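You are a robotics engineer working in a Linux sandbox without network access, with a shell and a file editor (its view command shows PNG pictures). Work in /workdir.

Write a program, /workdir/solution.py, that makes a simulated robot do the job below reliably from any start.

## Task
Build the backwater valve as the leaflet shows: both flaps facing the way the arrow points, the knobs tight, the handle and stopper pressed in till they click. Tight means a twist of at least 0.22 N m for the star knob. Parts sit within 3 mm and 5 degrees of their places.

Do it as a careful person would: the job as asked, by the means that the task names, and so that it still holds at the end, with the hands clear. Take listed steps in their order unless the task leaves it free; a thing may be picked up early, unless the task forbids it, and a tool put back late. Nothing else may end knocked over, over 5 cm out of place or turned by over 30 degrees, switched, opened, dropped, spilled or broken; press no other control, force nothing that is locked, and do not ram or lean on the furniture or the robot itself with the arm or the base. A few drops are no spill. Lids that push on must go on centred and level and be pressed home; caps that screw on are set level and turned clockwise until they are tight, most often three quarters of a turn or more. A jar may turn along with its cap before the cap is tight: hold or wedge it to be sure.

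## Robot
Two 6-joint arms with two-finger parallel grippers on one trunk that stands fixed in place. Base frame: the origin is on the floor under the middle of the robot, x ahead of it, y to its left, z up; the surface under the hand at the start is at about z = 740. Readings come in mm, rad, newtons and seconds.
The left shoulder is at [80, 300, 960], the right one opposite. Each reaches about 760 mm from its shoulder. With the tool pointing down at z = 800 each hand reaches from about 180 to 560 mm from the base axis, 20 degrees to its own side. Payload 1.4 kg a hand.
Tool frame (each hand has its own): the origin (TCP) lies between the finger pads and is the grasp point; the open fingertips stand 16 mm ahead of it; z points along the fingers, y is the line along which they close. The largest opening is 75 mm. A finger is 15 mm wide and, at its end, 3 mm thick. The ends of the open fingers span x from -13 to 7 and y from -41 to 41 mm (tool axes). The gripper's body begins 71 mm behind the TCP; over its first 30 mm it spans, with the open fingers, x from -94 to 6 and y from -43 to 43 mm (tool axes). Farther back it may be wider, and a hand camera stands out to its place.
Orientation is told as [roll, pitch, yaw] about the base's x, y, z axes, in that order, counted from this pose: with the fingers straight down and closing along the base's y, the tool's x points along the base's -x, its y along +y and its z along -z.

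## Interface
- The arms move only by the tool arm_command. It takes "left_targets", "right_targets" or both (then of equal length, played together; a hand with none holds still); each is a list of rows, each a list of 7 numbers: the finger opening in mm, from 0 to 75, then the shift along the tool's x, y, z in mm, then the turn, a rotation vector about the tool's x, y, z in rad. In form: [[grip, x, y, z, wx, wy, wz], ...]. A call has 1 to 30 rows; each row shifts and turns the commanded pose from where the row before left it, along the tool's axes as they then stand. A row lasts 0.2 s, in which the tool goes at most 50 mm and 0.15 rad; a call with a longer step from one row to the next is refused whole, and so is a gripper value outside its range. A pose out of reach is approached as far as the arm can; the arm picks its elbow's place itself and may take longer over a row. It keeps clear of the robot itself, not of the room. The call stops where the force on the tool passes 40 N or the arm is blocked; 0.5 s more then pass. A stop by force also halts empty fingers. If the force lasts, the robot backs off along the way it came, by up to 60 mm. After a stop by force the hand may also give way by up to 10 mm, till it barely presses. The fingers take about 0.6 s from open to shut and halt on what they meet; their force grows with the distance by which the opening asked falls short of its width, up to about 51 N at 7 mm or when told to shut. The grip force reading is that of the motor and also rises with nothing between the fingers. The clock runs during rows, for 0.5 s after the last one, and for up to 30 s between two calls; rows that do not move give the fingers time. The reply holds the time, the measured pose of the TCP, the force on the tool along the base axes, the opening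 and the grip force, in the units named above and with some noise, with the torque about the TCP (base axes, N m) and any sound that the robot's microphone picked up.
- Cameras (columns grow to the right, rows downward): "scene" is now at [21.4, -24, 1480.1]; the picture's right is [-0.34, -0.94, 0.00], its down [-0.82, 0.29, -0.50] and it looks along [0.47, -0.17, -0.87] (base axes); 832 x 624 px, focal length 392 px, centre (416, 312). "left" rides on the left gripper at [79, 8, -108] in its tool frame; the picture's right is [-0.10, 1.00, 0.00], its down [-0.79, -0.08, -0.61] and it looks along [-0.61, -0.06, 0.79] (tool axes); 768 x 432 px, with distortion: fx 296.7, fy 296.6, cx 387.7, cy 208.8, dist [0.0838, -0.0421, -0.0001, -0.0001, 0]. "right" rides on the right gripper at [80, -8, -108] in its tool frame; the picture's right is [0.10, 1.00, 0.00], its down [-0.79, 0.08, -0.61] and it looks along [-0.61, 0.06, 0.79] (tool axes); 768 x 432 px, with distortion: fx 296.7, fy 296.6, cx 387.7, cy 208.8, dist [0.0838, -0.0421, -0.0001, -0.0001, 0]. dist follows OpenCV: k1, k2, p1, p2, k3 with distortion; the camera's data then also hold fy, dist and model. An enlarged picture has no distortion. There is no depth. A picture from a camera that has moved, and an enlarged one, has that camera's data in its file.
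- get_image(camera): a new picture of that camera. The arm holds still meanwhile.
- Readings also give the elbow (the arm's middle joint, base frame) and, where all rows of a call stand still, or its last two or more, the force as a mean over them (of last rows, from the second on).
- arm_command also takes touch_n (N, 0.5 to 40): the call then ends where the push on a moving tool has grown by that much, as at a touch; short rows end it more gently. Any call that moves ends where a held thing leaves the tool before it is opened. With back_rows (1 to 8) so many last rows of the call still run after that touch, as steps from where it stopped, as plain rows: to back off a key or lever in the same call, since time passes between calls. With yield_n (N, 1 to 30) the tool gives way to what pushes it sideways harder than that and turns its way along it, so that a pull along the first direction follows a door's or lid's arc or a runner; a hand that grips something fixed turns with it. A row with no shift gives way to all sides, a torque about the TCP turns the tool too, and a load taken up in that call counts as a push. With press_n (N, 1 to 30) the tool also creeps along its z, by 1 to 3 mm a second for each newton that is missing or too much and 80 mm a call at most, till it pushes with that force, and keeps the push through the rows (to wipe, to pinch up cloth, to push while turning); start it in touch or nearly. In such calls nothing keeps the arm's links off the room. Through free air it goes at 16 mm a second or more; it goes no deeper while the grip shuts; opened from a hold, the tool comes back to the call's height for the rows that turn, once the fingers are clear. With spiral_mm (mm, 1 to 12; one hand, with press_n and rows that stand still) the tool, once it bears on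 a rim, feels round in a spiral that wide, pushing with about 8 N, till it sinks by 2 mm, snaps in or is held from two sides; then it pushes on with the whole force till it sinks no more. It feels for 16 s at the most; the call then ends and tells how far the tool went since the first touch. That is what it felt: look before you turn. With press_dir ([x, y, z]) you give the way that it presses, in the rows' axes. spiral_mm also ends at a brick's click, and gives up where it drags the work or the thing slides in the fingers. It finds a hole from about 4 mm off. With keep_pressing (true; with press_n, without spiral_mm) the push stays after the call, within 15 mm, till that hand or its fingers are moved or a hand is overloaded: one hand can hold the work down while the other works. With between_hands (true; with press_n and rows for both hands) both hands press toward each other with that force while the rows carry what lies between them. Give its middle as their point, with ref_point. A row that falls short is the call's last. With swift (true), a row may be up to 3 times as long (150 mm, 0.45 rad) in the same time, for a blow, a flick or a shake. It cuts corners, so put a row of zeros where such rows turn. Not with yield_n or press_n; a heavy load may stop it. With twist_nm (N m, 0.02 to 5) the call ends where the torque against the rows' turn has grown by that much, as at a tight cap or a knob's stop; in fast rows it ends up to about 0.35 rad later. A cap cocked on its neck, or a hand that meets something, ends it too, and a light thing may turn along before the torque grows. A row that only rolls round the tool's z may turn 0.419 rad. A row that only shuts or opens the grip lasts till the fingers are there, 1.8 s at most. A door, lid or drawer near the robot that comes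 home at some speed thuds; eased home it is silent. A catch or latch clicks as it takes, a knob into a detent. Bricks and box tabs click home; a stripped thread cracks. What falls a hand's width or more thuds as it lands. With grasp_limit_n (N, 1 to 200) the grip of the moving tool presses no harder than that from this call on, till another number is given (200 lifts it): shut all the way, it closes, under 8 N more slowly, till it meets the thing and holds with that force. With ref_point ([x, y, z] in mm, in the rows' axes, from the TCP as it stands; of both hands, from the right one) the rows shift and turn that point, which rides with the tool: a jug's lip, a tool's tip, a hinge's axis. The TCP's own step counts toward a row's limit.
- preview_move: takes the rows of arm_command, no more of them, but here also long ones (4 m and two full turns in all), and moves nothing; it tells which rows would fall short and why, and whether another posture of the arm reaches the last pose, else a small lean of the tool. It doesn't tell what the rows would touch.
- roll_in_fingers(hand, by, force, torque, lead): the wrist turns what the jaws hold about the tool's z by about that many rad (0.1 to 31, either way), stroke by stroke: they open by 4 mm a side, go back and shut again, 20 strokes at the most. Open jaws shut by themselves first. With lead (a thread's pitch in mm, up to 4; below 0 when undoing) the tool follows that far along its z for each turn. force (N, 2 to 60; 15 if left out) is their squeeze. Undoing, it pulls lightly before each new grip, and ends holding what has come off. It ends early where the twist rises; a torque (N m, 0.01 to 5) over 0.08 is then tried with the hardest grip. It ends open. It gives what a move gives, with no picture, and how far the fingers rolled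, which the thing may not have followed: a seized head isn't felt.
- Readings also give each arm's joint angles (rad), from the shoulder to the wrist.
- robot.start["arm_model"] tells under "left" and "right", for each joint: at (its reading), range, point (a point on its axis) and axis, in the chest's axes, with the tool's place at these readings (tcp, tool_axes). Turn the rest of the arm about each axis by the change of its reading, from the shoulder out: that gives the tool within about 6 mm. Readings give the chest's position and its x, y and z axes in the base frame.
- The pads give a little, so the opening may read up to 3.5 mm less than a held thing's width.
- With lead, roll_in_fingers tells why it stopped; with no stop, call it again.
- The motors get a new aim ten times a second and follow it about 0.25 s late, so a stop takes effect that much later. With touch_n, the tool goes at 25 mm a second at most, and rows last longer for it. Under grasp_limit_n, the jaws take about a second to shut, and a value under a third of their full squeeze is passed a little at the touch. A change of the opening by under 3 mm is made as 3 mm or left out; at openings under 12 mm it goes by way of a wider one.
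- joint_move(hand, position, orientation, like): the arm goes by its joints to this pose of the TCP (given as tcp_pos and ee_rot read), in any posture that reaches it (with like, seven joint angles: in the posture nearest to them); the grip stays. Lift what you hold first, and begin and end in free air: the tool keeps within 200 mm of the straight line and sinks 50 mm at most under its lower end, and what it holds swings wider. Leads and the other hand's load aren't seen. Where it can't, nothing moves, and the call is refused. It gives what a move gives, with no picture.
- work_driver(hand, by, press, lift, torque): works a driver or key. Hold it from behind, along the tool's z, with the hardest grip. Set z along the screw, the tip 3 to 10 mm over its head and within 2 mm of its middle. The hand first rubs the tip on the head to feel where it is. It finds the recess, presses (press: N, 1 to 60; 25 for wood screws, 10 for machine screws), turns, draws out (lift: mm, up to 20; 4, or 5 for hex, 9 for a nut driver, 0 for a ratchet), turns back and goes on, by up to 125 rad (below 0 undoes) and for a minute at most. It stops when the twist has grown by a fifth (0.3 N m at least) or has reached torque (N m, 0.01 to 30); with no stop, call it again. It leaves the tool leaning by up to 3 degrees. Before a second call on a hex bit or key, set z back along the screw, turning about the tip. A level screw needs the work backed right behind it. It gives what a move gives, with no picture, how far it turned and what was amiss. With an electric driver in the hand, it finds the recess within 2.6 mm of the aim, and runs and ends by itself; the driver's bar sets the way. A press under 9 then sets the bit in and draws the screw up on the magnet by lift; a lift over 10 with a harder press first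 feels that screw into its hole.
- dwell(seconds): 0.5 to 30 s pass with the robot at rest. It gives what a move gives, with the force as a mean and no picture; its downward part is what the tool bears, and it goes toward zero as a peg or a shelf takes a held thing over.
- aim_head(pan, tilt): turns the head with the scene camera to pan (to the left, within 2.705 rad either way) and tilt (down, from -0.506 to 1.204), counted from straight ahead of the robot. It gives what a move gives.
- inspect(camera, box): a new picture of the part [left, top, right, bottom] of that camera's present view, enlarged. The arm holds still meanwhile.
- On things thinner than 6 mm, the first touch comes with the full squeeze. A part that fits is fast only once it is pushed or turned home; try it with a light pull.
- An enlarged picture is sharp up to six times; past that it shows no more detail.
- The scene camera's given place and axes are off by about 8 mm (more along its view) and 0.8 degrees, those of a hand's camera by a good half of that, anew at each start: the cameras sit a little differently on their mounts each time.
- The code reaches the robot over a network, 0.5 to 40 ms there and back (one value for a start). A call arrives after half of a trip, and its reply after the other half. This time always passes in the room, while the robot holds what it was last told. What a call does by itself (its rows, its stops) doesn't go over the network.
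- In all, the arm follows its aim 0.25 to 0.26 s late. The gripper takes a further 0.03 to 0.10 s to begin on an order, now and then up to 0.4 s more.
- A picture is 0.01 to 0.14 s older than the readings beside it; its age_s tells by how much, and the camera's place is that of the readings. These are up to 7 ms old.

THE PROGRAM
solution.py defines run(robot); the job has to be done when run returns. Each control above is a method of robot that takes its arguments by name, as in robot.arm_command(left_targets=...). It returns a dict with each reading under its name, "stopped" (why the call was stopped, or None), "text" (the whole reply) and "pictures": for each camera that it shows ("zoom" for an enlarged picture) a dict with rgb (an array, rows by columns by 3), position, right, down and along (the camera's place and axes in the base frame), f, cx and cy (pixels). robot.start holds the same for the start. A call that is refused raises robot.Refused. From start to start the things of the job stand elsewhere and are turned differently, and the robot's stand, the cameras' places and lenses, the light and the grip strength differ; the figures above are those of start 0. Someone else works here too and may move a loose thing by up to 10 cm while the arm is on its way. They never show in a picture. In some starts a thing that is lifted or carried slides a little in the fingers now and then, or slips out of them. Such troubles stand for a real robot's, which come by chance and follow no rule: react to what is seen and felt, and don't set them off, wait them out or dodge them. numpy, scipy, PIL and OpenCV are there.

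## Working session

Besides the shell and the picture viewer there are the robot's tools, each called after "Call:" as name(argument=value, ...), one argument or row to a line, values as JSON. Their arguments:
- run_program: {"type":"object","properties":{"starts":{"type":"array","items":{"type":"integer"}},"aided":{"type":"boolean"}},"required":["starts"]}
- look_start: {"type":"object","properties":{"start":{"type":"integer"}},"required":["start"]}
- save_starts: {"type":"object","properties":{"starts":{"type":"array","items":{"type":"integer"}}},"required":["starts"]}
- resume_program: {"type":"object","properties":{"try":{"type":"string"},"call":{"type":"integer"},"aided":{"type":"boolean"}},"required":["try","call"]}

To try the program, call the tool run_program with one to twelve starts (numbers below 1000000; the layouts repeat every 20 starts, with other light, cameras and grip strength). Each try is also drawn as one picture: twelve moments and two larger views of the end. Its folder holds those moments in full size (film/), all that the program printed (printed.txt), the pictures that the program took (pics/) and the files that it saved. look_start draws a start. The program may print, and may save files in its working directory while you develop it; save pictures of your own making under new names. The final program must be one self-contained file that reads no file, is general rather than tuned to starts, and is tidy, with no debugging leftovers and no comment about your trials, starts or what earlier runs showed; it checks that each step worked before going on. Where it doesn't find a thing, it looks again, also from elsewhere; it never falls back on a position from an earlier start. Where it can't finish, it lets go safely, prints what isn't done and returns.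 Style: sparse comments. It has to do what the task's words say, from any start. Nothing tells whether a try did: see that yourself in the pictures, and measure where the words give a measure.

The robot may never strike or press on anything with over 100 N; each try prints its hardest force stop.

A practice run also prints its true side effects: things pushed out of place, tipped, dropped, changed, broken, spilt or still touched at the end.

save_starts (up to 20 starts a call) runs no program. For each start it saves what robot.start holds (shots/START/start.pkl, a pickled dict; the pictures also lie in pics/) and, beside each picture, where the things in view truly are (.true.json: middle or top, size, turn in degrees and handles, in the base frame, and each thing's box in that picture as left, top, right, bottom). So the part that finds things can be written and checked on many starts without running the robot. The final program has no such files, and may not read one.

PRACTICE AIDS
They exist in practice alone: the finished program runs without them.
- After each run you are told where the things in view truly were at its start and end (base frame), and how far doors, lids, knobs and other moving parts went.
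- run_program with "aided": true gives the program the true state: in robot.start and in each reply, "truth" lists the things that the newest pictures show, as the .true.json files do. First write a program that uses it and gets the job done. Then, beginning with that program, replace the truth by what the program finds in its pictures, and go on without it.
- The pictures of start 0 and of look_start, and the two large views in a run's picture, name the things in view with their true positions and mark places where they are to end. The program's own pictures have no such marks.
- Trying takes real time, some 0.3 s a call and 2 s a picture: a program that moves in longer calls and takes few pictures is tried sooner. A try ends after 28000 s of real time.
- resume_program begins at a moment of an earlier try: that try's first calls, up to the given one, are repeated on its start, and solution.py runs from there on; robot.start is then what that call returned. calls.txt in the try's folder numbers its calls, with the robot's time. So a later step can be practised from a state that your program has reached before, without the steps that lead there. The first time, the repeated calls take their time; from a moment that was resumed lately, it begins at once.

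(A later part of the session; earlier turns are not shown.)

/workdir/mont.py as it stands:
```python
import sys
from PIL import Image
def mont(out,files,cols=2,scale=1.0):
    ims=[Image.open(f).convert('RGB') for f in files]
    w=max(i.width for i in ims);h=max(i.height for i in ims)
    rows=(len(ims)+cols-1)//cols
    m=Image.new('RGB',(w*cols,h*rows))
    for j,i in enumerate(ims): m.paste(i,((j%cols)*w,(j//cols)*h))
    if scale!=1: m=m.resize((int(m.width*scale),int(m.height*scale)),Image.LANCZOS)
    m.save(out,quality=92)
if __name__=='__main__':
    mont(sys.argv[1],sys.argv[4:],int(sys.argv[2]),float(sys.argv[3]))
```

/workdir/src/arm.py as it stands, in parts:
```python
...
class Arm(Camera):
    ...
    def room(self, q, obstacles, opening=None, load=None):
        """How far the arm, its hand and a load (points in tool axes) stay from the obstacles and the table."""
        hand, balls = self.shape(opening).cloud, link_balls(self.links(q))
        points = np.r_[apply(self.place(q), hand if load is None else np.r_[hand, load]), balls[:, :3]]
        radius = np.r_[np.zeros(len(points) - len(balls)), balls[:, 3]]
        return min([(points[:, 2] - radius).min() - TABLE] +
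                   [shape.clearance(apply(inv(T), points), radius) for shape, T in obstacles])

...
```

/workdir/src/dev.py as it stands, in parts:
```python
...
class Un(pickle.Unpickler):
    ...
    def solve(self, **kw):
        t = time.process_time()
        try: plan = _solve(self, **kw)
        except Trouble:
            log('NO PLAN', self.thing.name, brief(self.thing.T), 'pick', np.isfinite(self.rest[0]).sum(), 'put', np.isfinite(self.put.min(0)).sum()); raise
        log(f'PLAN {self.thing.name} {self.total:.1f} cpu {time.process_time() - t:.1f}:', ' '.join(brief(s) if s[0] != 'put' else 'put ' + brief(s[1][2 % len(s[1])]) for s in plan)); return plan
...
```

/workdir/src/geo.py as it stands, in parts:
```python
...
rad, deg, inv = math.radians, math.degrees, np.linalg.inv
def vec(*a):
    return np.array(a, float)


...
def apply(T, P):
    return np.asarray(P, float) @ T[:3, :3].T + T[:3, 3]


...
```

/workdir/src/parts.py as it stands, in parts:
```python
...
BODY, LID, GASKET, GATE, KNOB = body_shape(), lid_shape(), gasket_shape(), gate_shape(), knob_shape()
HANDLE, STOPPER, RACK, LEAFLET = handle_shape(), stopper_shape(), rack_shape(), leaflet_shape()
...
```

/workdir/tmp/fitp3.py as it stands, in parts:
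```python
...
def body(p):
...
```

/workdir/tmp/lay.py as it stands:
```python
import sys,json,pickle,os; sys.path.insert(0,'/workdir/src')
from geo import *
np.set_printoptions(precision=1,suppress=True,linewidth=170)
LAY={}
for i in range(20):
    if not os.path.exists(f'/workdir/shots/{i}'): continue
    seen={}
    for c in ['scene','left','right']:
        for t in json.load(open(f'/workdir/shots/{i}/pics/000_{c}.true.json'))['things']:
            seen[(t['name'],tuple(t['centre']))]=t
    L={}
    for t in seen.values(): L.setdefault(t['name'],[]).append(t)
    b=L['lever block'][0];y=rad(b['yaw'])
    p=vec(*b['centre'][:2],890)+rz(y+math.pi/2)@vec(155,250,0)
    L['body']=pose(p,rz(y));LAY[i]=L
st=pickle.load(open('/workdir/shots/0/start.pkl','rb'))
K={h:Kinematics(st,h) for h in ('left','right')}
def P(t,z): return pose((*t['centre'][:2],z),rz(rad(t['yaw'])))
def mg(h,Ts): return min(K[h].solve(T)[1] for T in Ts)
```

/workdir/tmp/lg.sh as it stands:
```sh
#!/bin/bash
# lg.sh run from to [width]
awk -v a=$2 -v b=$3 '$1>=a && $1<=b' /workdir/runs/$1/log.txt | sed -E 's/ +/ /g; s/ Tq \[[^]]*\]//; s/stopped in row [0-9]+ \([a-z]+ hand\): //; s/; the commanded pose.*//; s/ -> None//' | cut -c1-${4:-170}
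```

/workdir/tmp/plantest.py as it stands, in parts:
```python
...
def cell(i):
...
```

```bash
cd /workdir; free -m; cat /sys/fs/cgroup/memory.max /sys/fs/cgroup/memory.events /sys/fs/cgroup/memory.peak 2>/dev/null; df -h /workdir | tail -1; for s in 0 1 13 3 12 8; do echo "== $s"; cat runs/025_start$s/printed.txt | tail -3; tail -3 runs/025_start$s/log.txt | cut -c1-200; tail -2 runs/025_start$s/calls.txt | cut -c1-200; done
```

```text
               total        used        free      shared  buff/cache   available
Mem:            3984         364        2853          13        1006        3619
Swap:              0           0           0
/dev/vda        252G   22G   60G  27% /
== 0
  18    14s     confirm stopper STOPPER scene fit0.75/40
  19    14s       ~ way STOPPER sup 0.78 n 238 share [1.   0.93] <380.7,-124.7,-150.1 y-62 t0>
  19    14s     `confirm -> stopper  
18 26.5 s inspect
19 27.4 s inspect
== 1
  18    14s     confirm stopper STOPPER scene fit0.69/39
  19    14s       ~ way STOPPER sup 0.78 n 232 share [1.   0.97] <469.5,-163.7,-150.0 y-54 t0>
  19    14s     `confirm -> stopper  
18 28.7 s inspect
19 29.4 s inspect
== 13
  23    33s         `confirm -> gasket  
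  23    33s         guesses GATE . -> (fit0.61/109 fit0.52/102 fit0.30/88)  
  23    33s         confirm steel gate GATE scene fit0.61/109
23 35.7 s inspect
24 37.2 s inspect
== 3
  20    14s     confirm stopper STOPPER scene fit0.73/41
  21    14s       ~ way STOPPER sup 0.77 n 238 share [1.   0.96] <381.3,-121.3,-150.1 y-42 t0>
  21    14s     `confirm -> stopper  
20 30.0 s inspect
21 30.9 s inspect
== 12
  22    14s     confirm block BLOCK scene fit0.83/16
  23    14s       ~ way BLOCK sup 0.46 n 31 share [0.1 1. ] <-129.4,-7.4,-150.0 y22 t0>
  23    14s     confirm block BLOCK scene fit0.82/63
23 34.2 s inspect
24 34.7 s inspect
== 8
  63   126s   thing block <250.4,-154.7,-150.3 y-0 t0> [ 423.9 -278.9  756.7] yaw -88.9 
  63   126s   thing knob 4 <21.0,173.3,-150.1 y53 t0> [748.4 -43.7 752.3] yaw -36.2 
  63   126s   body [573.6 -25.4 890. ] -88.85
62 119.1 s inspect
63 126.2 s arm_command
```

```bash
cd /workdir && dmesg 2>/dev/null | grep -i "oom\|killed" | tail -8 | cut -c1-220; for s in 4 15 6 9 14 18; do echo "== $s"; grep "TROUBLE\|NO PLAN" runs/025_start$s/log.txt | cut -c1-200 | awk '!s[$1]++' | head; done
```

```text
== 4
 233   462s       TROUBLE in grab : the left hand met something
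== 15
 761  1986s         TROUBLE in clasp : the stopper was not gripped
== 6
 455  1044s       TROUBLE in grab : the knob 2 is not where it was
 499  1136s     TROUBLE in start_thread : the knob 2 has not caught the thread
== 9
  97   194s   TROUBLE in survey : not found: black gate
 137   243s     TROUBLE in find_body : the valve body was not found
== 14
 288   615s       TROUBLE in grab : the lid is not where it was
 443   900s       TROUBLE in work_in : the knob 1 slipped out of the fingers
 496  1032s   TROUBLE in locate : the knob 1 was not found
 539  1159s   TROUBLE in locate : the knob 1 was not found
 580  1280s   TROUBLE in locate : the knob 1 was not found
 623  1415s   TROUBLE in locate : the knob 1 was not found
 661  1518s   TROUBLE in locate : the knob 1 was not found
== 18
 195   424s       TROUBLE in glide : the gasket slipped out of the fingers
 314   628s   NO PLAN knob 1 <-20.0,154.4,-150.2 y-103 t0> pick 0 put 90
 315   628s   NO PLAN knob 1 <-20.0,154.4,-150.2 y-103 t0> pick 0 put 90
 316   628s   NO PLAN knob 1 <-20.0,154.4,-150.2 y-103 t0> pick 0 put 90
 317   628s   NO PLAN knob 1 <-20.0,154.4,-150.2 y-103 t0> pick 0 put 90
 318   628s   NO PLAN knob 1 <-20.0,154.4,-150.2 y-103 t0> pick 0 put 90
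 319   628s   NO PLAN knob 1 <-20.0,154.4,-150.2 y-103 t0> pick 0 put 90
```

```bash
cd /workdir && grep "thing knob\| body " runs/025_start18/log.txt runs/025_start8/log.txt | cut -c1-200; cat > tmp/behind.py <<'EOF'
import sys
src=open('/workdir/tmp/plantest.py').read().split("if __name__")[0];exec(src)
rng=np.random.default_rng(0)
for i,p in ((18,(725,-71)),(8,(743,-62))):
    c=cell(i);obs=[(BODY,c.body.T),(LEAFLET,c.things['leaflet'].T)][:1]
    print(i,c.body.T[:3,3],apply(inv(c.body.T),(*p,740)))
    R=Rotation.random(200000,rng).as_matrix();R=R[R[:,2,2]<-0.05]
    tip=vec(*p,762)
    T=np.tile(np.eye(4),(len(R),1,1));T[:,:3,:3]=R;T[:,:3,3]=tip-14*R[:,:,2]
    for arm in c.arms:
        q,m=arm.kin.solve(T);ok=np.nonzero(m>0.0)[0]
        rows=[]
        for k in ok[:2500]:
            rows.append((arm.room(q[k],obs,44),m[k],k))
        rows.sort(key=lambda r:-r[0])
        print(arm.name,len(ok))
        for r,mm,k in rows[:6]:
            Rb=c.body.T[:3,:3].T@R[k]
            print('  room %.1f m %.3f'%(r,mm),'z',Rb[:,2].round(2),'y',Rb[:,1].round(2),'q',np.degrees(q[k]).round())
EOF
python3 tmp/behind.py
```

```text
runs/025_start18/log.txt:  64   136s   thing knob 1 <215.4,-48.7,-150.0 y-11 t0> [ 508.1 -317.   752.4] yaw -102.1 
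runs/025_start18/log.txt:  64   136s   thing knob 2 <347.0,-198.4,-150.0 y-45 t0> [ 356.2 -446.6  752.4] yaw -135.8 
runs/025_start18/log.txt:  64   136s   thing knob 3 <100.7,-121.1,-150.0 y-25 t0> [ 436.7 -201.4  752.4] yaw -115.7 
runs/025_start18/log.txt:  64   136s   thing knob 4 <-20.0,154.4,-150.2 y-103 t0> [712.9 -82.3 752.3] yaw 166.6 
runs/025_start18/log.txt:  64   136s   body [ 559.5 -100.8  890. ] -90.65
runs/025_start8/log.txt:  63   126s   thing knob 1 <-226.5,-20.5,-150.0 y25 t0> [549.1 199.4 752.4] yaw -63.6 
runs/025_start8/log.txt:  63   126s   thing knob 2 <341.7,-190.0,-150.0 y-69 t0> [ 389.3 -371.4  752.5] yaw -158.2 
runs/025_start8/log.txt:  63   126s   thing knob 3 <-36.9,-191.9,-150.0 y5 t0> [381.2   6.2 752.5] yaw -84.3 
runs/025_start8/log.txt:  63   126s   thing knob 4 <21.0,173.3,-150.1 y53 t0> [748.4 -43.7 752.3] yaw -36.2 
runs/025_start8/log.txt:  63   126s   body [573.6 -25.4 890. ] -88.85
18 [570. -90. 890.] [ -19.  155. -150.]
left 1411
  room -36.0 m 0.010 z [ 0.5  0.8 -0.3] y [-0.1  0.4  0.9] q [-33.  99.  21. -13.  -3.  73.]
  room -36.0 m 0.013 z [ 0.   1.  -0.2] y [-0.3 -0.2 -0.9] q [-33. 101.  22. -20. -32. -81.]
  room -36.2 m 0.007 z [ 0.   1.  -0.3] y [-0.4 -0.2 -0.9] q [-33.  99.  20. -11. -30. -74.]
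  room -36.3 m 0.015 z [ 0.5  0.8 -0.3] y [0.2 0.2 1. ] q [-33. 101.  22. -18.  -4.  91.]
  room -36.6 m 0.012 z [ 0.   1.  -0.2] y [-0.5 -0.2 -0.9] q [-33.  99.  22. -14. -29. -72.]
  room -36.6 m 0.013 z [ 0.5  0.8 -0.3] y [0.2 0.2 0.9] q [-33. 100.  22. -14.  -4.  91.]
right 8641
  room -2.4 m 0.017 z [-0.1  0.8 -0.6] y [-0.7 -0.5 -0.5] q [ 24.  87.  23.  18.  14. -29.]
  room -2.4 m 0.140 z [-0.3  0.6 -0.7] y [ 0.3 -0.6 -0.7] q [ 22.  79.  40.  16.  -1. -92.]
  room -2.4 m 0.197 z [-0.3  0.7 -0.7] y [ 0.2 -0.6 -0.7] q [ 22.  77.  45.  11.  -3. -90.]
  room -2.5 m 0.004 z [ 0.2  0.7 -0.7] y [0.2 0.7 0.7] q [ 22.  88.  18.  37.  24. 118.]
  room -2.5 m 0.172 z [-0.1  0.8 -0.6] y [-1.  -0.1 -0. ] q [21. 78. 43.  3. 11.  7.]
  room -2.6 m 0.116 z [ 0.   0.8 -0.6] y [-0.9  0.3  0.4] q [21. 80. 38. 11. 19. 44.]
8 [570. -40. 890.] [  22.  173. -150.]
left 0
right 6474
  room -5.4 m 0.053 z [-0.3  0.7 -0.6] y [ 0.1 -0.6 -0.8] q [ 22.  85.  30.  14.  -1. -82.]
  room -5.7 m 0.037 z [-0.3  0.7 -0.6] y [-0.1 -0.7 -0.7] q [ 22.  86.  28.  14.  -0. -67.]
  room -7.2 m 0.019 z [ 0.1  0.9 -0.5] y [-0.9  0.2  0.3] q [23. 89. 24. 11. 24. 35.]
  room -7.6 m 0.001 z [-0.   0.9 -0.5] y [-1.  -0.1 -0.2] q [24. 92. 16. 13. 18. -0.]
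  room -7.7 m 0.038 z [ 0.1  0.8 -0.5] y [-0.8  0.4  0.5] q [22. 86. 28. 11. 23. 51.]
  room -7.8 m 0.048 z [-0.2  0.8 -0.6] y [-0.1 -0.6 -0.8] q [ 24.  87.  29.  10.   7. -71.]
```

View /workdir/runs/025_start18/film.png

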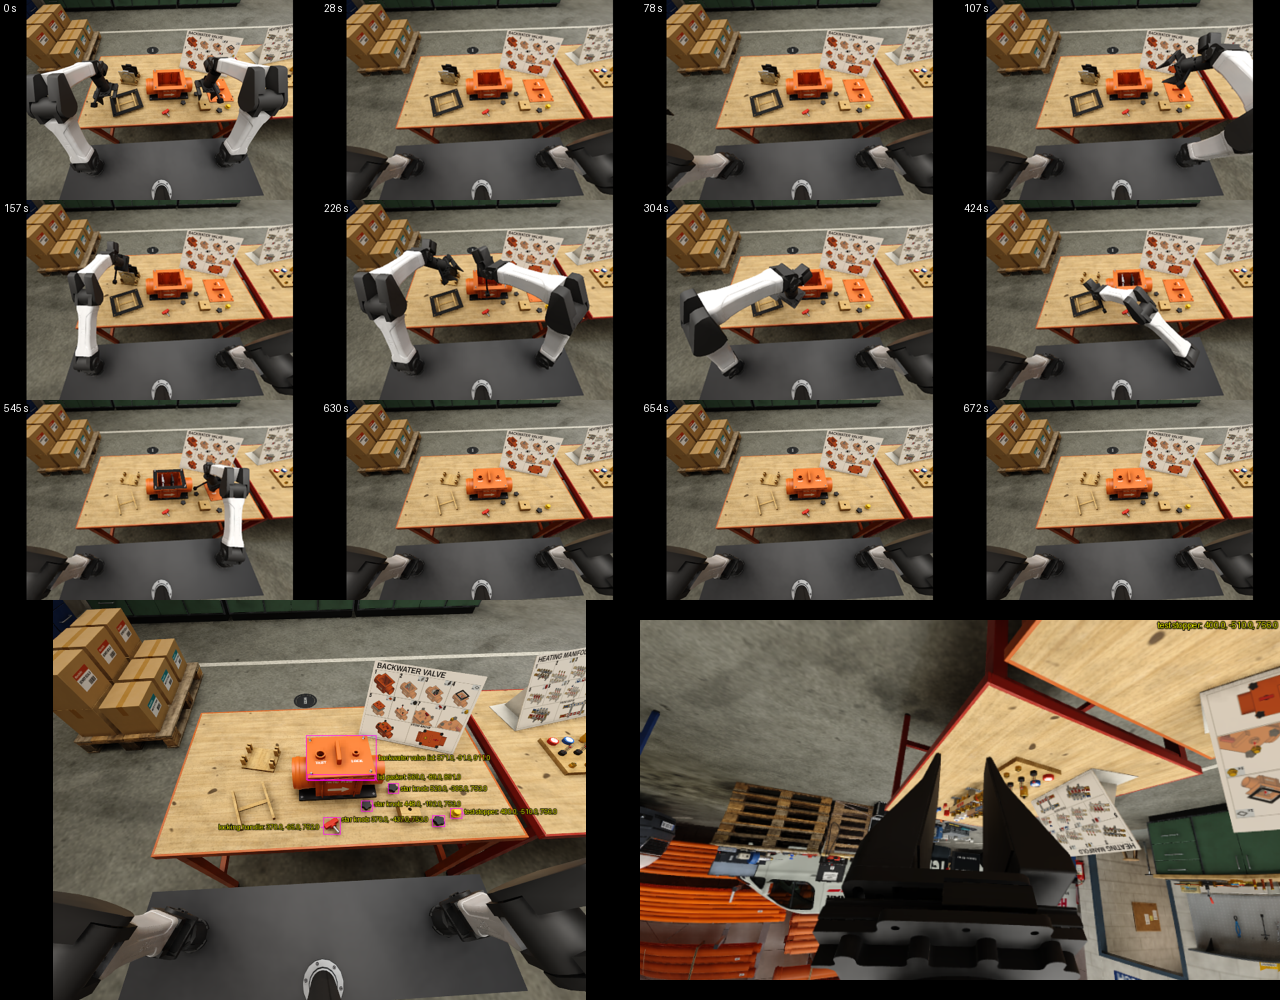

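```bash
cd /workdir && grep -v "travel\|glide\|sight_\|calibrate" runs/025_start9/log.txt | awk '$1<=60' | grep -i "gate\|scan\|peer\|uncover" | cut -c1-170 | head -50; ls runs/025_start9/o*GATE* | head -20
```

```text
   8    14s   scan scene
  12    14s     guesses GATE . -> (fit0.68/111 fit0.59/98 fit0.51/113 fit0.45/114 fit0.44/106 fit0.42/50)  cpu 1.6
  12    14s     confirm steel gate GATE scene fit0.68/111
  13    14s       ~ way GATE sup 0.67 n 652 share [1. 1.] <-279.9,151.6,-140.1 y-122 t2>
  13    14s     `confirm -> steel gate  
  13    14s     guesses GATE . -> (fit0.66/80 fit0.53/96 fit0.51/113 fit0.45/114 fit0.44/106 fit0.42/50)  cpu 1.5
  13    14s     confirm black gate GATE scene fit0.66/80
  14    14s       ~ way GATE sup 0.46 n 463 share [0.84 0.98] <-322.6,58.8,-132.8 y-121 t93>
  14    14s     confirm black gate GATE scene fit0.53/96
  15    14s       ~ way GATE sup 0.48 n 462 share [0.84 0.98] <-322.5,58.7,-132.8 y-125 t93>
  15    14s     confirm black gate GATE scene fit0.51/113
  16    14s       ~ way GATE sup 0.24 n 687 share [1.  0.4] <209.1,-151.7,-133.0 y-180 t93>
  23    14s     uncover
  23    14s     `uncover -> False  
runs/025_start9/o0013_way_GATE.jpg
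runs/025_start9/o0014_way_GATE.jpg
runs/025_start9/o0015_way_GATE.jpg
runs/025_start9/o0016_way_GATE.jpg
runs/025_start9/o0065_way_GATE.jpg
runs/025_start9/o0066_way_GATE.jpg
runs/025_start9/o0071_way_GATE.jpg
runs/025_start9/o0074_way_GATE.jpg
runs/025_start9/o0075_way_GATE.jpg
runs/025_start9/o0076_way_GATE.jpg
runs/025_start9/o0080_way_GATE.jpg
runs/025_start9/o0081_way_GATE.jpg
runs/025_start9/o0085_way_GATE.jpg
runs/025_start9/o0086_way_GATE.jpg
runs/025_start9/o0089_way_GATE.jpg
runs/025_start9/o0090_way_GATE.jpg
runs/025_start9/o0091_way_GATE.jpg
runs/025_start9/o0094_way_GATE.jpg
```

```bash
cd /workdir && python3 mont.py tmp/a.jpg 2 0.7 runs/025_start9/o0013_way_GATE.jpg runs/025_start9/o0014_way_GATE.jpg runs/025_start9/o0065_way_GATE.jpg runs/025_start9/o0074_way_GATE.jpg; grep "way GATE" runs/025_start9/log.txt | cut -c1-150 | sed -n 5,14p; ls runs/025_start9/pics | head -20
```

```text
  65   118s           ~ way GATE sup 0.34 n 255 share [0.48 1.  ] <37.3,-250.8,-132.5 y93 t93>
  66   118s           ~ way GATE sup 0.27 n 556 share [0.96 0.87] <-47.9,526.1,-133.0 y27 t93>
  71   132s           ~ way GATE sup 0.20 n 470 share [1.   0.97] <-385.5,443.2,-132.9 y-90 t93>
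  74   136s           ~ way GATE sup 0.38 n 433 share [1. 1.] <-697.5,414.8,-146.9 y-74 t88>
  75   136s           ~ way GATE sup 0.33 n 631 share [1.   0.86] <-154.1,457.3,-139.9 y89 t2>
  76   136s           ~ way GATE sup 0.29 n 682 share [0.99 1.  ] <-90.9,447.8,-133.1 y87 t93>
  80   149s           ~ way GATE sup 0.37 n 236 share [0.52 0.97] <27.0,568.0,-132.9 y93 t93>
  81   149s           ~ way GATE sup 0.34 n 579 share [1.   0.64] <690.3,-260.2,-133.0 y-92 t93>
  85   163s           ~ way GATE sup 0.35 n 682 share [1.   0.98] <-456.8,582.3,-140.0 y39 t1>
  86   163s           ~ way GATE sup 0.39 n 573 share [0.78 0.82] <-233.8,78.4,-132.5 y-33 t93>
000_left.json
000_left.png
000_right.json
000_right.png
000_scene.json
000_scene.png
009_scene.json
009_scene.png
010_zoom.json
010_zoom.png
011_scene.json
011_scene.png
012_zoom.json
012_zoom.png
013_zoom.json
013_zoom.png
014_zoom.json
014_zoom.png
015_zoom.json
015_zoom.png
```

View /workdir/tmp/a.jpg

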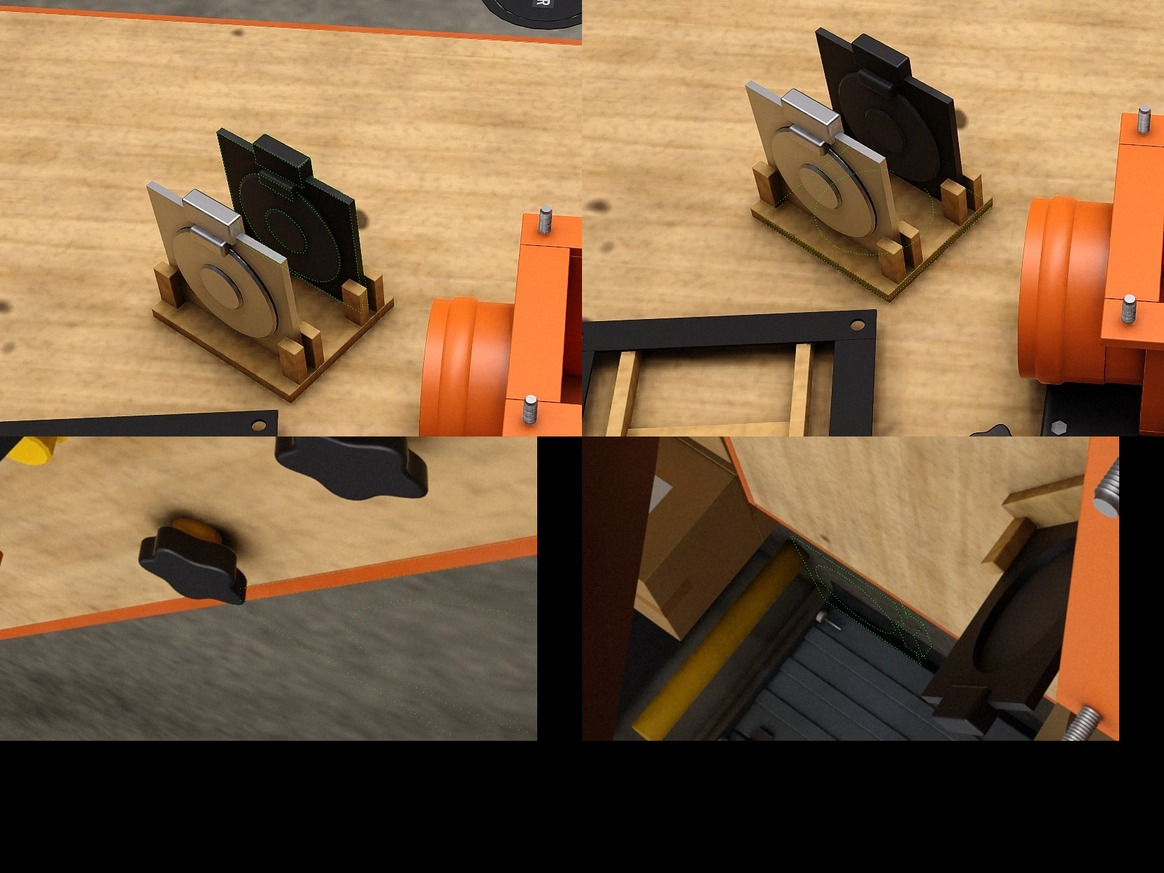

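```bash
cd /workdir && tmp/lg.sh 025_start14 405 456 210 | grep -v "~ way\|guesses\|confirm" | head -120
```

```text
 405 823s L glide <-98.7,75.4,0.9 y-74 t138> 20 touch_n=14 | at [-97.1 95.3 6.2] lag [19.7 -1.7 5.9] open 34.5 F [10. 3. 14.] 
 405 823s work_in left <-97.0,77.0,18.0 y144 t0> 2.50
 406 829s send {} | at [-96.7 95.1 6. ] lag [25.4 -1.2 6.5] open 34.3 F [12. 5. 11.]
 407 831s L glide <-98.7,75.4,0.1 y-74 t138> 20 touch_n=14 | at [-97.3 95.4 5.5] lag [19.7 -1.5 6. ] open 34.3 F [10. 2. 15.] 
 407 831s `lower -> True 
 407 831s gauge left [[ 0. 0. 0.]
 408 831s ~ regard KNOB sup 0.37 n 42 moved [-1.2 -0.2 8.7 0.3 0.6 -0.8]
 408 831s ~ regard KNOB sup 0.39 n 40 moved [-3. -0.7 8.7 0.1 0.8 -1.1]
 408 831s ~ set_by_valve shape sup 0.41 n 151 moved [-0.2 -2.2 -3.5 -0.2 0.1 0.1]
 409 831s ~ set_by_valve shape sup 0.52 n 145 moved [ 0.1 -0.2 0.2 0.1 -0. -0. ]
 409 831s ~ gauge KNOB sup 0.00 n 0 moved [ 0. 0. 0. -0. 0. 0.]
 409 831s `gauge <-97.1,93.9,32.5 y140 t4> lead [[-97.1, 93.9, 32.5], [-97.1, 92.9, 44.4]] true [579.0, 367.0, 902.0] y110.0 t58 
 410 834s L glide <-97.2,76.4,-0.0 y-65 t137> 30 touch_n=20 | at [-99.3 96.3 4.6] lag [19.7 2. 5.2] open 34.3 F [10. 6. 12.] 
 410 834s line_up left <-97.0,77.0,24.0 y144 t0> [[ 0. 0. 0.]
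 411 835s L glide <-97.2,76.4,-3.0 y-65 t137> 40 | at [-99.6 96.4 3.6] lag [19.8 2.3 7.2] open 34.3 F [ 9. 5. 17.] 
 411 835s L settle <-97.2,76.4,-3.0 y-65 t137> 1.00 [[-18.64 -0.66 -19.59]
 411 835s gauge left [[ 0. 0. 0.]
 412 835s ~ regard KNOB sup 0.64 n 43 moved [ 0.9 0.4 -2.1 1. -1.8 5.1]
 412 835s ~ regard KNOB sup 0.64 n 22 moved [ 2.8 0.7 -11.4 4.2 -7.9 -0.6]
 412 835s ~ set_by_valve shape sup 0.40 n 124 moved [ 0.5 -1.4 -3. 0.1 0.1 0.1]
 413 835s ~ set_by_valve shape sup 0.53 n 157 moved [-0.1 -0.4 0.4 0. -0.1 0.1]
 413 835s ~ gauge KNOB sup 0.00 n 0 moved [ 0. 0. -0. 0. 0. 0.]
 413 835s `gauge <-98.4,94.6,28.1 y155 t8> lead [[-98.4, 94.6, 28.1], [-98.1, 93.1, 40.0]] true [578.0, 372.0, 901.0] y119.0 t57 
 414 838s L glide <-97.9,75.8,-0.5 y-71 t140> 40 | at [-97.7 95.8 3. ] lag [19.8 -0.3 4. ] open 34.3 F [15. 4. 10.] 
 414 838s L settle <-97.9,75.8,-0.5 y-71 t140> 1.00 [[-16.46 -1.46 -18.15]
 414 838s gauge left [[ 0. 0. 0.]
 415 838s ~ regard KNOB sup 0.48 n 68 moved [ 1.8 1.1 -4.2 -0.8 0.4 -3.1]
 415 838s ~ regard KNOB sup 0.48 n 66 moved [ 4.3 1.9 -4.1 -0.5 0.4 -3.6]
 415 838s ~ set_by_valve shape sup 0.40 n 166 moved [-0.7 0.8 -2.5 0.3 -0.2 -0.1]
 416 838s ~ set_by_valve shape sup 0.54 n 151 moved [ 0.1 -0.2 0.2 0. -0.1 -0. ]
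 416 838s ~ gauge KNOB sup 0.00 n 0 moved [ 0. 0. -0. 0. -0. -0.]
 416 838s `gauge <-100.2,96.5,23.4 y139 t5> lead [[-100.2, 96.5, 23.4], [-100.7, 95.6, 35.3]] true [579.0, 368.0, 899.0] y105.0 t58 
 417 840s L glide <-95.0,74.9,3.6 y-64 t139> 40 | at [-95.6 94.2 6.8] lag [19.2 0.5 3.8] open 34.0 F [23. 8. 5.] 
 417 840s L settle <-95.0,74.9,3.6 y-64 t139> 1.00 [[-15.47 1.11 -13.53]
 417 840s gauge left [[ 0. 0. 0.]
 418 840s ~ regard KNOB sup 0.50 n 65 moved [-0.8 -0.3 2.1 -1.7 3.1 0.6]
 418 840s ~ regard KNOB sup 0.71 n 25 moved [-0. 0.6 15.3 0.3 -1.1 -2.2]
 418 840s ~ set_by_valve shape sup 0.42 n 119 moved [-0.1 2. 4.7 -0.2 0.2 -0.1]
 419 840s ~ set_by_valve shape sup 0.46 n 154 moved [ 0.1 -0.6 -0. -0.1 0.1 -0. ]
 419 840s ~ gauge KNOB sup 0.00 n 0 moved [0. 0. 0. 0. 0. 0.]
 419 840s `gauge <-96.8,96.2,29.8 y149 t1> lead [[-96.8, 96.2, 29.8], [-97.0, 96.0, 41.8]] true [577.0, 369.0, 901.0] y111.0 t60 
 419 840s L settle <-96.5,74.7,1.0 y-67 t135> 0.60 [[-17.78 -0.45 -14.71]
 419 840s lower left <-97.0,77.0,18.0 y144 t0> 6
 420 844s L glide <-96.5,74.7,0.8 y-67 t135> 20 touch_n=14 | at [-97.7 100.1 15.3] lag [25.1 1.1 15.1] open 34.0 F [7. 2. 1.] 
 420 844s work_in left <-97.0,77.0,18.0 y144 t0> 2.50
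 421 850s send {} | at [-95.3 94.5 24.3] lag [25.6 -0.4 15.9] open 34.0 F [4. 1. 1.]
 422 851s L glide <-96.5,74.7,18.3 y-67 t135> 20 touch_n=14 | at [-95.4 93.7 27.5] lag [18.9 -1.2 9.6] open 34.0 F [ 2. -0. 2.] 
 422 851s work_in left <-97.0,77.0,18.0 y144 t0> 5.00
 423 857s send {} | at [-91.7 85.9 29.2] lag [23.1 -3.1 14.9] open 33.8 F [ 2. -0. 4.]
 424 859s L glide <-96.5,74.7,23.2 y-67 t135> 20 touch_n=14 | at [-94.9 88.2 29.4] lag [13.4 -1.6 6.4] open 33.8 F [1. 0. 2.] 
 424 859s work_in left <-97.0,77.0,18.0 y144 t0> 7.50
 425 865s send {} | at [-90.7 86.9 28.4] lag [30.2 -3. 18.4] open 33.8 F [ 1. -0. 5.]
 425 865s `lower -> False 
 426 867s L glide <-96.5,74.7,4.0 y-67 t135> 30 touch_n=20 | at [-97.5 97.1 19.3] lag [22.2 0.8 15.8] open 33.8 F [2. 0. 2.] 
 426 867s line_up left <-97.0,77.0,24.0 y144 t0> [[ 0. 0. 0.]
 427 868s L glide <-96.5,74.7,1.0 y-67 t135> 40 | at [-97.9 97.6 17.9] lag [22.7 1.3 17.4] open 33.8 F [2. 0. 3.] 
 429 870s L settle <-96.5,74.7,1.0 y-67 t135> 1.00 [[-17.78 -0.45 -14.71]
 429 870s gauge left [[ 0. 0. 0.]
 430 870s ~ regard KNOB sup 0.55 n 59 moved [-1.9 -1.1 -0.8 0.6 -1.7 2.4]
 430 870s ~ regard KNOB sup 0.82 n 25 moved [-4.2 -1.2 12.4 1.6 -4.3 -0.5]
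 430 870s ~ set_by_valve shape sup 0.59 n 134 moved [-0.8 -0.4 0.7 0.1 -0.1 0. ]
 431 870s ~ set_by_valve shape sup 0.49 n 166 moved [ 0. -0.8 0.1 -0.1 0.1 0. ]
 431 870s ~ gauge KNOB sup 0.00 n 0 moved [ 0. 0. 0. -0. -0. -0.]
 431 870s `gauge <-96.5,92.5,36.8 y146 t7> lead [[-96.5, 92.5, 36.8], [-96.3, 90.9, 48.7]] true [575.0, 365.0, 908.0] y110.0 t60 
 432 872s L glide <-97.9,76.9,1.8 y-68 t137> 40 | at [-99. 94.7 13.8] lag [17.5 1. 12.7] open 33.8 F [10. 1. 7.] 
 432 872s L settle <-97.9,76.9,1.8 y-68 t137> 1.00 [[-14.95 -0.89 -16.47]
 432 872s gauge left [[ 0. 0. 0.]
 433 872s ~ regard KNOB sup 0.53 n 43 moved [ 1. 0.8 4.8 0.6 0.6 -12.4]
 433 872s ~ regard KNOB sup 0.53 n 41 moved [ 3.7 1.3 5.2 0.8 0.1 -11.3]
 433 872s ~ set_by_valve shape sup 0.55 n 170 moved [-0.6 1.2 -1.1 -0. 0.3 -0.1]
 434 872s ~ set_by_valve shape sup 0.51 n 168 moved [ 0.1 -0.8 0.2 -0. 0. -0. ]
 434 872s ~ gauge KNOB sup 0.00 n 0 moved [ 0. 0. 0. 0. 0. -0.]
 434 872s `gauge <-100.3,93.6,41.9 y129 t5> lead [[-100.3, 93.6, 41.9], [-100.5, 92.6, 53.8]] true [575.0, 365.0, 907.0] y104.0 t61 
 435 876s L glide <-94.6,77.0,-3.1 y-54 t137> 40 | at [-96.9 93.6 10.3] lag [16.4 2.2 14.1] open 33.6 F [10. 7. 14.] 
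 435 876s L settle <-94.6,77.0,-3.1 y-54 t137> 1.00 [[-19.69 1.99 -18.71]
 435 876s gauge left [[ 0. 0. 0.]
 436 876s ~ regard KNOB sup 0.70 n 26 moved [-0.9 -1. 8.2 -0.6 0.1 5.7]
 436 876s ~ regard KNOB sup 0.74 n 25 moved [-0.4 -0.6 8.9 0.8 -1.2 6.2]
 436 876s ~ set_by_valve shape sup 0.51 n 108 moved [-1.6 -2.7 -2.9 0.3 0.2 0.2]
 437 876s ~ set_by_valve shape sup 0.52 n 176 moved [ 0. -0.7 0.2 -0. 0. 0. ]
 437 876s ~ gauge KNOB sup 0.00 n 0 moved [ 0. 0. 0. 0. -0. -0.]
 437 876s `gauge <-101.5,93.0,40.2 y141 t5> lead [[-101.5, 93.0, 40.2], [-101.3, 92.0, 52.2]] true [574.0, 370.0, 906.0] y117.0 t61 
 437 876s L settle <-94.6,77.0,-3.1 y-54 t137> 0.60 [[-19.69 1.99 -18.71]
 437 876s lower left <-97.0,77.0,18.0 y144 t0> 6
 438 878s STOPPED the force on the tool changed by as much as was asked
 438 878s L glide <-94.6,77.0,7.1 y-54 t137> 20 touch_n=14 -> the force on the tool changed by as much as was asked; the c | at [-101.5 102.2 20.8] lag [16. 4.2 16.3] open 33.6 F [1. 2. 1.] 
 438 878s work_in left <-97.0,77.0,18.0 y144 t0> 2.50
 439 884s send {} | at [-101.2 88.8 32.1] lag [16.8 7.6 17.5] open 33.6 F [-0. 1. 3.]
 440 886s L glide <-94.6,77.0,26.2 y-54 t137> 20 touch_n=14 | at [-97.2 86.8 35.3] lag [9.8 2.5 9.4] open 33.6 F [ 1. -0. 0.] 
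 440 886s work_in left <-97.0,77.0,18.0 y144 t0> 5.00
 441 892s send {} | at [-93.8 79.3 35.8] lag [12.4 1.4 11.9] open 33.4 F [ 1. -1. 1.]
 442 894s L glide <-94.6,77.0,29.8 y-54 t137> 20 touch_n=14 | at [-95.9 84.8 38.2] lag [7.8 1.1 8.6] open 33.4 F [ 1. -1. -0.] 
 442 894s work_in left <-97.0,77.0,18.0 y144 t0> 7.50
 443 900s TROUBLE in work_in : the knob 1 slipped out of the fingers
 443 900s TROUBLE in lower : the knob 1 slipped out of the fingers
 443 900s TROUBLE in put : the knob 1 slipped out of the fingers
 443 900s recover
 443 900s clear_off left
 444 901s L fingers 40.00 | at [-92. 73.3 33.1] lag [-2. 3. -0.2] open 39.8 F [-0. -1. 2.] 
 445 903s L glide <-85.2,63.9,55.2 y-57 t139> 40 | at [-88.8 59.5 51.1] lag [-4.3 3.7 -4.3] open 39.8 F [-0. 0. 0.] 
 446 904s L glide <-81.9,50.5,73.3 y-58 t140> 40 | at [-84.7 46.7 70.5] lag [-3.9 2.8 -3. ] open 39.8 F [-0. 1. -1.] 
 447 909s L travel [ 1.2 -0.3 1.7 1.2 0. 0. ] | at [-272.5 -315.2 192.9] lag [-0.2 -0.3 2.1] open 39.8 F [ 0. -0. 1.] 
 447 909s clear_off right
 449 918s R travel [-1.2 -0.3 1.7 1.2 0. 0. ] | at [ 797.8 -318.9 195.6] lag [ 0.1 -0. 0.4] open 25.3 F [ 0. 0. -2.] 
 449 918s clear_off left
 449 918s clear_off right
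 449 918s locate knob 1 <-97.0,77.0,15.0 y-0 t0> (1.50 0.30)
 449 918s scan scene (knob 2 knob 3 knob 4 handle stopper block)
 450 918s review . (knob 2 knob 3 knob 4 handle stopper block)
 450 918s ~ review KNOB sup 0.92 n 35 moved [ 0.1 0. 0. -0. 0. 0.2]
 450 918s ~ review KNOB sup 0.91 n 35 moved [ 0.8 0.1 0. 0. 0. -0.3]
 450 918s ~ review KNOB sup 0.93 n 31 moved [-0.1 -0.1 -0. -0. -0. 0.3]
 450 918s ~ review HANDLE sup 0.80 n 65 moved [-0.4 0.4 -0. 0. 0. -0.1]
 450 918s ~ review STOPPER sup 0.72 n 67 moved [-0.6 -0.1 0. 0. 0. 0.1]
 450 918s ~ review BLOCK sup 0.83 n 79 moved [ 0.1 0.1 -0. -0. -0. -0.2]
 454 918s search (lid gasket steel gate black gate knob 1 knob 2 knob 3 knob 4)
 454 918s uncover
 455 926s L travel [1.9 0.4 1. 1.2 0. 0. ] 50 | at [-445.7 -545.7 179.9] lag [ 0.7 -0.5 -1. ] open 39.8 F [ 0. -2. -1.] 
 455 926s scan scene
 456 926s review . ()
```

```bash
cd /workdir && tmp/lg.sh 025_start14 345 405 210 | grep -v "~ way\|guesses\|confirm\|review\|set_by_valve\|^ *[0-9]* [0-9]*s gauge" | head -90
```

```text
 345 706s L glide <-3.0,-14.1,83.8 y-89 t125> | at [ -2.8 -11.2 84.8] lag [ 2.9 -0.3 1.1] open 25.8 F [ 1. -0. -0.] 
 347 714s R travel [-1.2 -0.3 1.7 1.2 0. 0. ] | at [ 799.9 -316.3 195.5] lag [ 2.8 -2.1 0.3] open 25.3 F [ 1. -1. 1.] 
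 348 718s L travel [ 1.2 -0.3 1.7 1.2 0. 0. ] | at [-271.8 -316.2 191.2] lag [-1.3 -1. 0.3] open 25.8 F [-1. -0. -2.] 
 348 718s examine lid <0.0,0.0,3.0 y-0 t0> (1.50 0.01)
 349 718s ~ examine LID sup 0.79 n 1511 moved [ 0.9 -0.1 0.5 0. -0. -0. ]
 349 718s `examine -> True 
 349 718s === CHECKPOINT lid done real 998s cpu 112s pics 127
 349 718s === STEP knob 1
 349 718s locate knob 1 <-97.0,77.0,15.0 y-0 t0> (1.50 0.30)
 349 718s scan scene (knob 1 knob 2 knob 3 knob 4 handle stopper block)
 351 718s search (lid gasket steel gate black gate knob 1 knob 2 knob 3 knob 4)
 351 718s `locate -> knob 1 
 351 718s put knob 1 ((0.00 (<-97.0,77.0,40.0 y-0 t0> <-97.0,77.0,24.0 y-0 t0> <-97.0,77.0,18.0 y-0 t0> <-97.0,77.0,11.0 y-0 t0> <-97.0,77.0,11.0 y-36 t0> <-97.0,77.0,11.0 y-72 t0>)) (0.70 (<-97.0,77.0,40.0 y-0
 351 718s PLAN knob 1 0.5 cpu 1.6: (take left w38([0,1,12] 38)) put <-97.0,77.0,18.0 y132 t0>
 351 718s take knob 1 left w38([0,1,12] 38)
 351 718s grab knob 1 left w38([0,1,12] 38)
 352 724s L fingers 51.77 | at [-271.9 -316.1 191.3] lag [-1.2 -0.9 0.4] open 51.8 F [-0. -1. -1.] 
 353 732s L travel <-15.9,200.5,-71.9 y-138 t143> | at [-13.2 200.7 -70.8] lag [ 0.2 -2.8 1.1] open 51.8 F [-1. -0. -0.] 
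 354 732s ~ spot KNOB sup 0.75 n 149 moved [ 7. -0.7 -1.1 -0.4 0.8 -0.7]
 354 732s spot left knob 1 (8 8 2.50 0.01 0.01 0.10) -> <-5.5,190.5,-151.0 y71 t1> 
 355 735s L glide <-14.0,194.5,-105.2 y-138 t143> 60 touch_n=14 | at [ -12.4 194.1 -104.2] lag [-0.4 -1.6 1. ] open 51.8 F [ 3. 0. -1.] 
 356 736s L settle <-14.0,194.5,-105.2 y-138 t143> 1.20 -> 0.85 | at [ -13.7 193.8 -105.8] lag [-0.4 -0.1 -0.3] open 51.8 F [-4. -0. 1.] 
 357 736s ~ spot KNOB sup 0.76 n 166 moved [-4.8 0.4 0.4 0.6 0.2 -0.4]
 357 736s spot left knob 1 (8 8 2.50 0.01 0.01 0.10) -> <-6.1,185.7,-150.6 y71 t1> 
 358 738s L glide <-13.3,180.4,-127.8 y-139 t143> 25 touch_n=14 | at [ -12.6 178. -129.5] lag [-2.3 -0.7 -1.7] open 51.8 F [ 2. 0. -0.] 
 360 741s L settle <-13.3,180.4,-127.8 y-139 t143> 1.20 -> 0.89 | at [ -13.9 180.1 -129. ] lag [-0.1 0.3 -0.6] open 51.8 F [-3. 1. 0.] 
 361 742s L fingers 0 | at [ -14.1 179.7 -129.3] lag [-0.5 0.5 -0.9] open 35.0 F [-1. 0. -0.] 
 361 742s clasp left knob 1 w38([0,1,12] 38) | at [ -14.1 179.7 -129.3] lag [-0.5 0.5 -0.9] open 35.0 F [-1. 0. -0.] 
 361 742s `grab -> True 
 362 744s L glide <-14.1,179.7,-99.3 y-139 t143> 50 | at [ -13.3 179.5 -101.6] lag [-0.2 -0.8 -2.3] open 35.0 F [ 2. 1. -0.] 
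 362 744s L settle <-14.1,179.7,-99.3 y-139 t143> 4 tries=2 -> 1.40 | at [ -13.3 179.5 -101.6] lag [-0.1 -0.4 -1.2] open 35.0 F [ 2. 1. -0.] 
 363 744s ~ regard KNOB sup 0.16 n 133 moved [-1.2 0.5 -4.5 0.7 0.5 -2.1]
 363 744s ~ regard KNOB sup 0.22 n 131 moved [ 3. -3.3 13.7 6.2 4.9 -4.1]
 363 744s PLAN knob 1 0.5 cpu 0.1: put <-97.0,77.0,18.0 y144 t0>
 365 758s L travel <-93.2,67.4,61.2 y-66 t143> | at [-93.1 66.7 63.6] lag [-0.7 -0.1 2.4] open 35.0 F [-0. 0. -1.] cpu 1.5
 365 758s post_watcher left (<-97.0,77.0,40.0 y144 t0> <-97.0,77.0,24.0 y144 t0> <-97.0,77.0,18.0 y144 t0> <-97.0,77.0,11.0 y144 t0> <-97.0,77.0,11.0 y108 t0> <-97.0,77.0,11.0 y72 t0>) [[ 0. 0. 0.]
 367 768s R travel [ 0.69 0.81 0.9 0.4 -0.44 -1.18] 40 | at [112.6 78.3 136.6] lag [-0.3 0.6 -1.2] open 25.3 F [-2. -2. -1.] 
 367 768s `post_watcher -> right cpu 1.6
 368 768s ~ regard KNOB sup 0.35 n 100 moved [-0.4 0.1 3.6 -2.3 4.2 -9.9]
 368 768s ~ regard KNOB sup 0.38 n 102 moved [-2.6 -0.5 4.5 -2.6 4.8 -9.8]
 369 768s ~ gauge KNOB sup 0.34 n 35 moved [ 0.7 0.2 -0.4 -0. 0.2 -0.4]
 369 768s `gauge <-94.7,76.0,45.5 y134 t5> lead [[-94.7, 76.0, 45.5], [-95.0, 77.0, 57.4]] true [548.0, 360.0, 950.0] y110.0 t57 
 369 768s line_up left <-97.0,77.0,24.0 y144 t0> [[ 0. 0. 0.]
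 370 771s L glide <-92.1,68.3,41.1 y-56 t138> 40 | at [-92.9 67. 42. ] lag [-1.3 0.8 0.9] open 34.7 F [1. 1. 0.] 
 372 774s L settle <-92.1,68.3,41.1 y-56 t138> 1.00 [[ 4.11 -0.8 19.34]
 373 774s ~ regard KNOB sup 0.22 n 101 moved [-0.4 -0.1 -2.8 -0.2 -0.2 -4.7]
 373 774s ~ regard KNOB sup 0.59 n 109 moved [-6.8 -7.7 19. -0.1 1.5 11.4]
 374 774s ~ gauge KNOB sup 0.00 n 0 moved [ 0. 0. 0. -0. 0. -0.]
 374 774s `gauge <-90.3,65.2,43.7 y166 t2> lead [[-90.3, 65.2, 43.7], [-90.3, 65.6, 55.7]] true [547.0, 363.0, 929.0] y129.0 t57 
 375 777s L glide <-97.3,77.8,22.4 y-77 t137> 40 | at [-96.8 84.3 29.6] lag [ 6.3 -0.5 7.6] open 34.7 F [-0. -1. 2.] 
 378 780s L settle <-97.3,77.8,22.4 y-77 t137> 1.00 [[ -0.51 -0.13 -1.73]
 379 780s ~ regard KNOB sup 0.43 n 104 moved [-1.2 0.1 -3.9 0.4 1.6 0.9]
 379 780s ~ regard KNOB sup 0.43 n 96 moved [ 11.6 0.8 -3.7 0.5 -2.5 -10.3]
 380 780s ~ gauge KNOB sup 0.00 n 0 moved [ 0. -0. 0. -0. -0. -0.]
 380 780s `gauge <-97.6,89.6,25.7 y133 t1> lead [[-97.6, 89.6, 25.7], [-97.7, 89.4, 37.7]] true [571.0, 364.0, 917.0] y113.0 t57 
 381 783s L glide <-98.0,78.4,26.1 y-66 t135> 40 | at [-97.8 82.8 29.5] lag [ 4.3 -0.2 3.6] open 34.7 F [5. 0. 3.] 
 384 787s L settle <-98.0,78.4,26.1 y-66 t135> 1.00 [[ 2.71 -0.36 0.27]
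 385 787s ~ regard KNOB sup 0.37 n 94 moved [-0.3 -0.1 -1.1 -0.5 0.4 -1.8]
 385 787s ~ regard KNOB sup 0.49 n 75 moved [-2.3 -0.4 20.7 1.1 -2.7 -0.6]
 386 787s ~ gauge KNOB sup 0.00 n 0 moved [-0. 0. 0. 0. 0. -0.]
 386 787s `gauge <-100.2,79.8,47.5 y143 t4> lead [[-100.2, 79.8, 47.5], [-100.1, 78.9, 59.5]] true [561.0, 370.0, 919.0] y125.0 t58 
 387 789s L settle <-98.0,78.7,5.7 y-65 t138> 0.60 [[-10.83 -0.17 -14.93]
 387 789s lower left <-97.0,77.0,18.0 y144 t0> 6
 388 790s L glide <-98.0,78.7,12.6 y-65 t138> 20 touch_n=14 | at [-100.4 81.6 18.7] lag [2.9 2.3 6.3] open 34.7 F [-4. 0. 22.] 
 388 790s work_in left <-97.0,77.0,18.0 y144 t0> 2.50
 389 796s send {} | at [-101.4 82.5 22.3] lag [ 9.3 4.3 10. ] open 34.7 F [-2. -1. 22.]
 390 798s L glide <-98.0,78.7,16.3 y-65 t138> 20 touch_n=14 | at [-101.2 83.7 23.3] lag [5. 3.2 7.2] open 34.7 F [-2. -0. 20.] 
 390 798s work_in left <-97.0,77.0,18.0 y144 t0> 5.00
 391 804s send {} | at [-101.2 82.3 23.3] lag [14.8 5. 12.3] open 34.5 F [ 3. 0. 18.]
 392 805s L glide <-98.0,78.7,17.3 y-65 t138> 20 touch_n=14 | at [-100.8 84.2 24.7] lag [5.5 2.8 7.6] open 34.5 F [-2. -0. 20.] 
 392 805s work_in left <-97.0,77.0,18.0 y144 t0> 7.50
 393 812s send {} | at [-100.3 80.9 22.4] lag [19.1 5. 15.7] open 34.5 F [ 1. 0. 20.]
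 393 812s `lower -> False 
 394 813s L glide <-98.0,78.7,8.7 y-65 t138> 30 touch_n=20 | at [-101.2 81.4 17.2] lag [2.7 3.1 8.7] open 34.5 F [-5. -0. 25.] 
 394 813s line_up left <-97.0,77.0,24.0 y144 t0> [[ 0. 0. 0.]
 395 814s L glide <-98.0,78.7,5.7 y-65 t138> 40 | at [-101.8 81.4 16.6] lag [ 2.7 3.8 11.2] open 34.5 F [-6. -2. 27.] 
 395 814s L settle <-98.0,78.7,5.7 y-65 t138> 1.00 [[-10.83 -0.17 -14.93]
 396 814s ~ regard KNOB sup 0.52 n 68 moved [ 1.4 0.9 1.9 -0.2 -0.9 -2.6]
 396 814s ~ regard KNOB sup 0.56 n 29 moved [-0.9 -0.6 14.1 -0.1 -0.8 1.7]
 397 814s ~ gauge KNOB sup 0.00 n 0 moved [ 0. -0. 0. -0. 0. -0.]
 397 814s `gauge <-101.6,80.2,36.6 y143 t3> lead [[-101.6, 80.2, 36.6], [-101.4, 79.7, 48.6]] true [563.0, 370.0, 918.0] y120.0 t60 
 398 817s L glide <-96.9,77.4,3.9 y-64 t139> 40 | at [-101.5 82.5 15.1] lag [ 5. 4.6 11.5] open 34.5 F [-9. -1. 32.] 
 398 817s L settle <-96.9,77.4,3.9 y-64 t139> 1.00 [[-13.02 0.54 -15.25]
 399 817s ~ regard KNOB sup 0.47 n 69 moved [ 0.8 -0.3 -0.2 -0.2 -0. -2.8]
 399 817s ~ regard KNOB sup 0.48 n 68 moved [ 1.3 0.5 -0.2 -0.9 -0.4 5.4]
 400 817s ~ gauge KNOB sup 0.00 n 0 moved [ 0. 0. 0. -0. -0. -0.]
 400 817s `gauge <-100.3,82.5,35.0 y144 t3> lead [[-100.3, 82.5, 35.0], [-99.8, 82.1, 47.0]] true [564.0, 370.0, 918.0] y121.0 t60 
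 401 819s L glide <-97.5,76.4,4.1 y-64 t139> 40 | at [-102.4 83.4 14.2] lag [ 6.9 4.8 10.5] open 34.5 F [-8. -2. 34.] 
 401 819s L settle <-97.5,76.4,4.1 y-64 t139> 1.00 [[-13.34 -0.58 -14.73]
 402 819s ~ regard KNOB sup 0.49 n 67 moved [ 0.8 -0.3 -1.8 -1.4 0.2 7.8]
```

```bash
cd /workdir && ls runs/025_start14/o035[4-9]* runs/025_start14/o036* ; python3 mont.py tmp/a.jpg 2 0.8 runs/025_start14/o0354_spot_KNOB.jpg runs/025_start14/o0357_spot_KNOB.jpg runs/025_start14/o0363_regard_KNOB.jpg runs/025_start14/o0368_regard_KNOB.jpg
```

```text
runs/025_start14/o0354_spot_KNOB.jpg
runs/025_start14/o0357_spot_KNOB.jpg
runs/025_start14/o0363_regard_KNOB.jpg
runs/025_start14/o0368_regard_KNOB.jpg
runs/025_start14/o0368_set_by_valve_shape.jpg
runs/025_start14/o0369_gauge_KNOB.jpg
runs/025_start14/o0369_set_by_valve_shape.jpg
```

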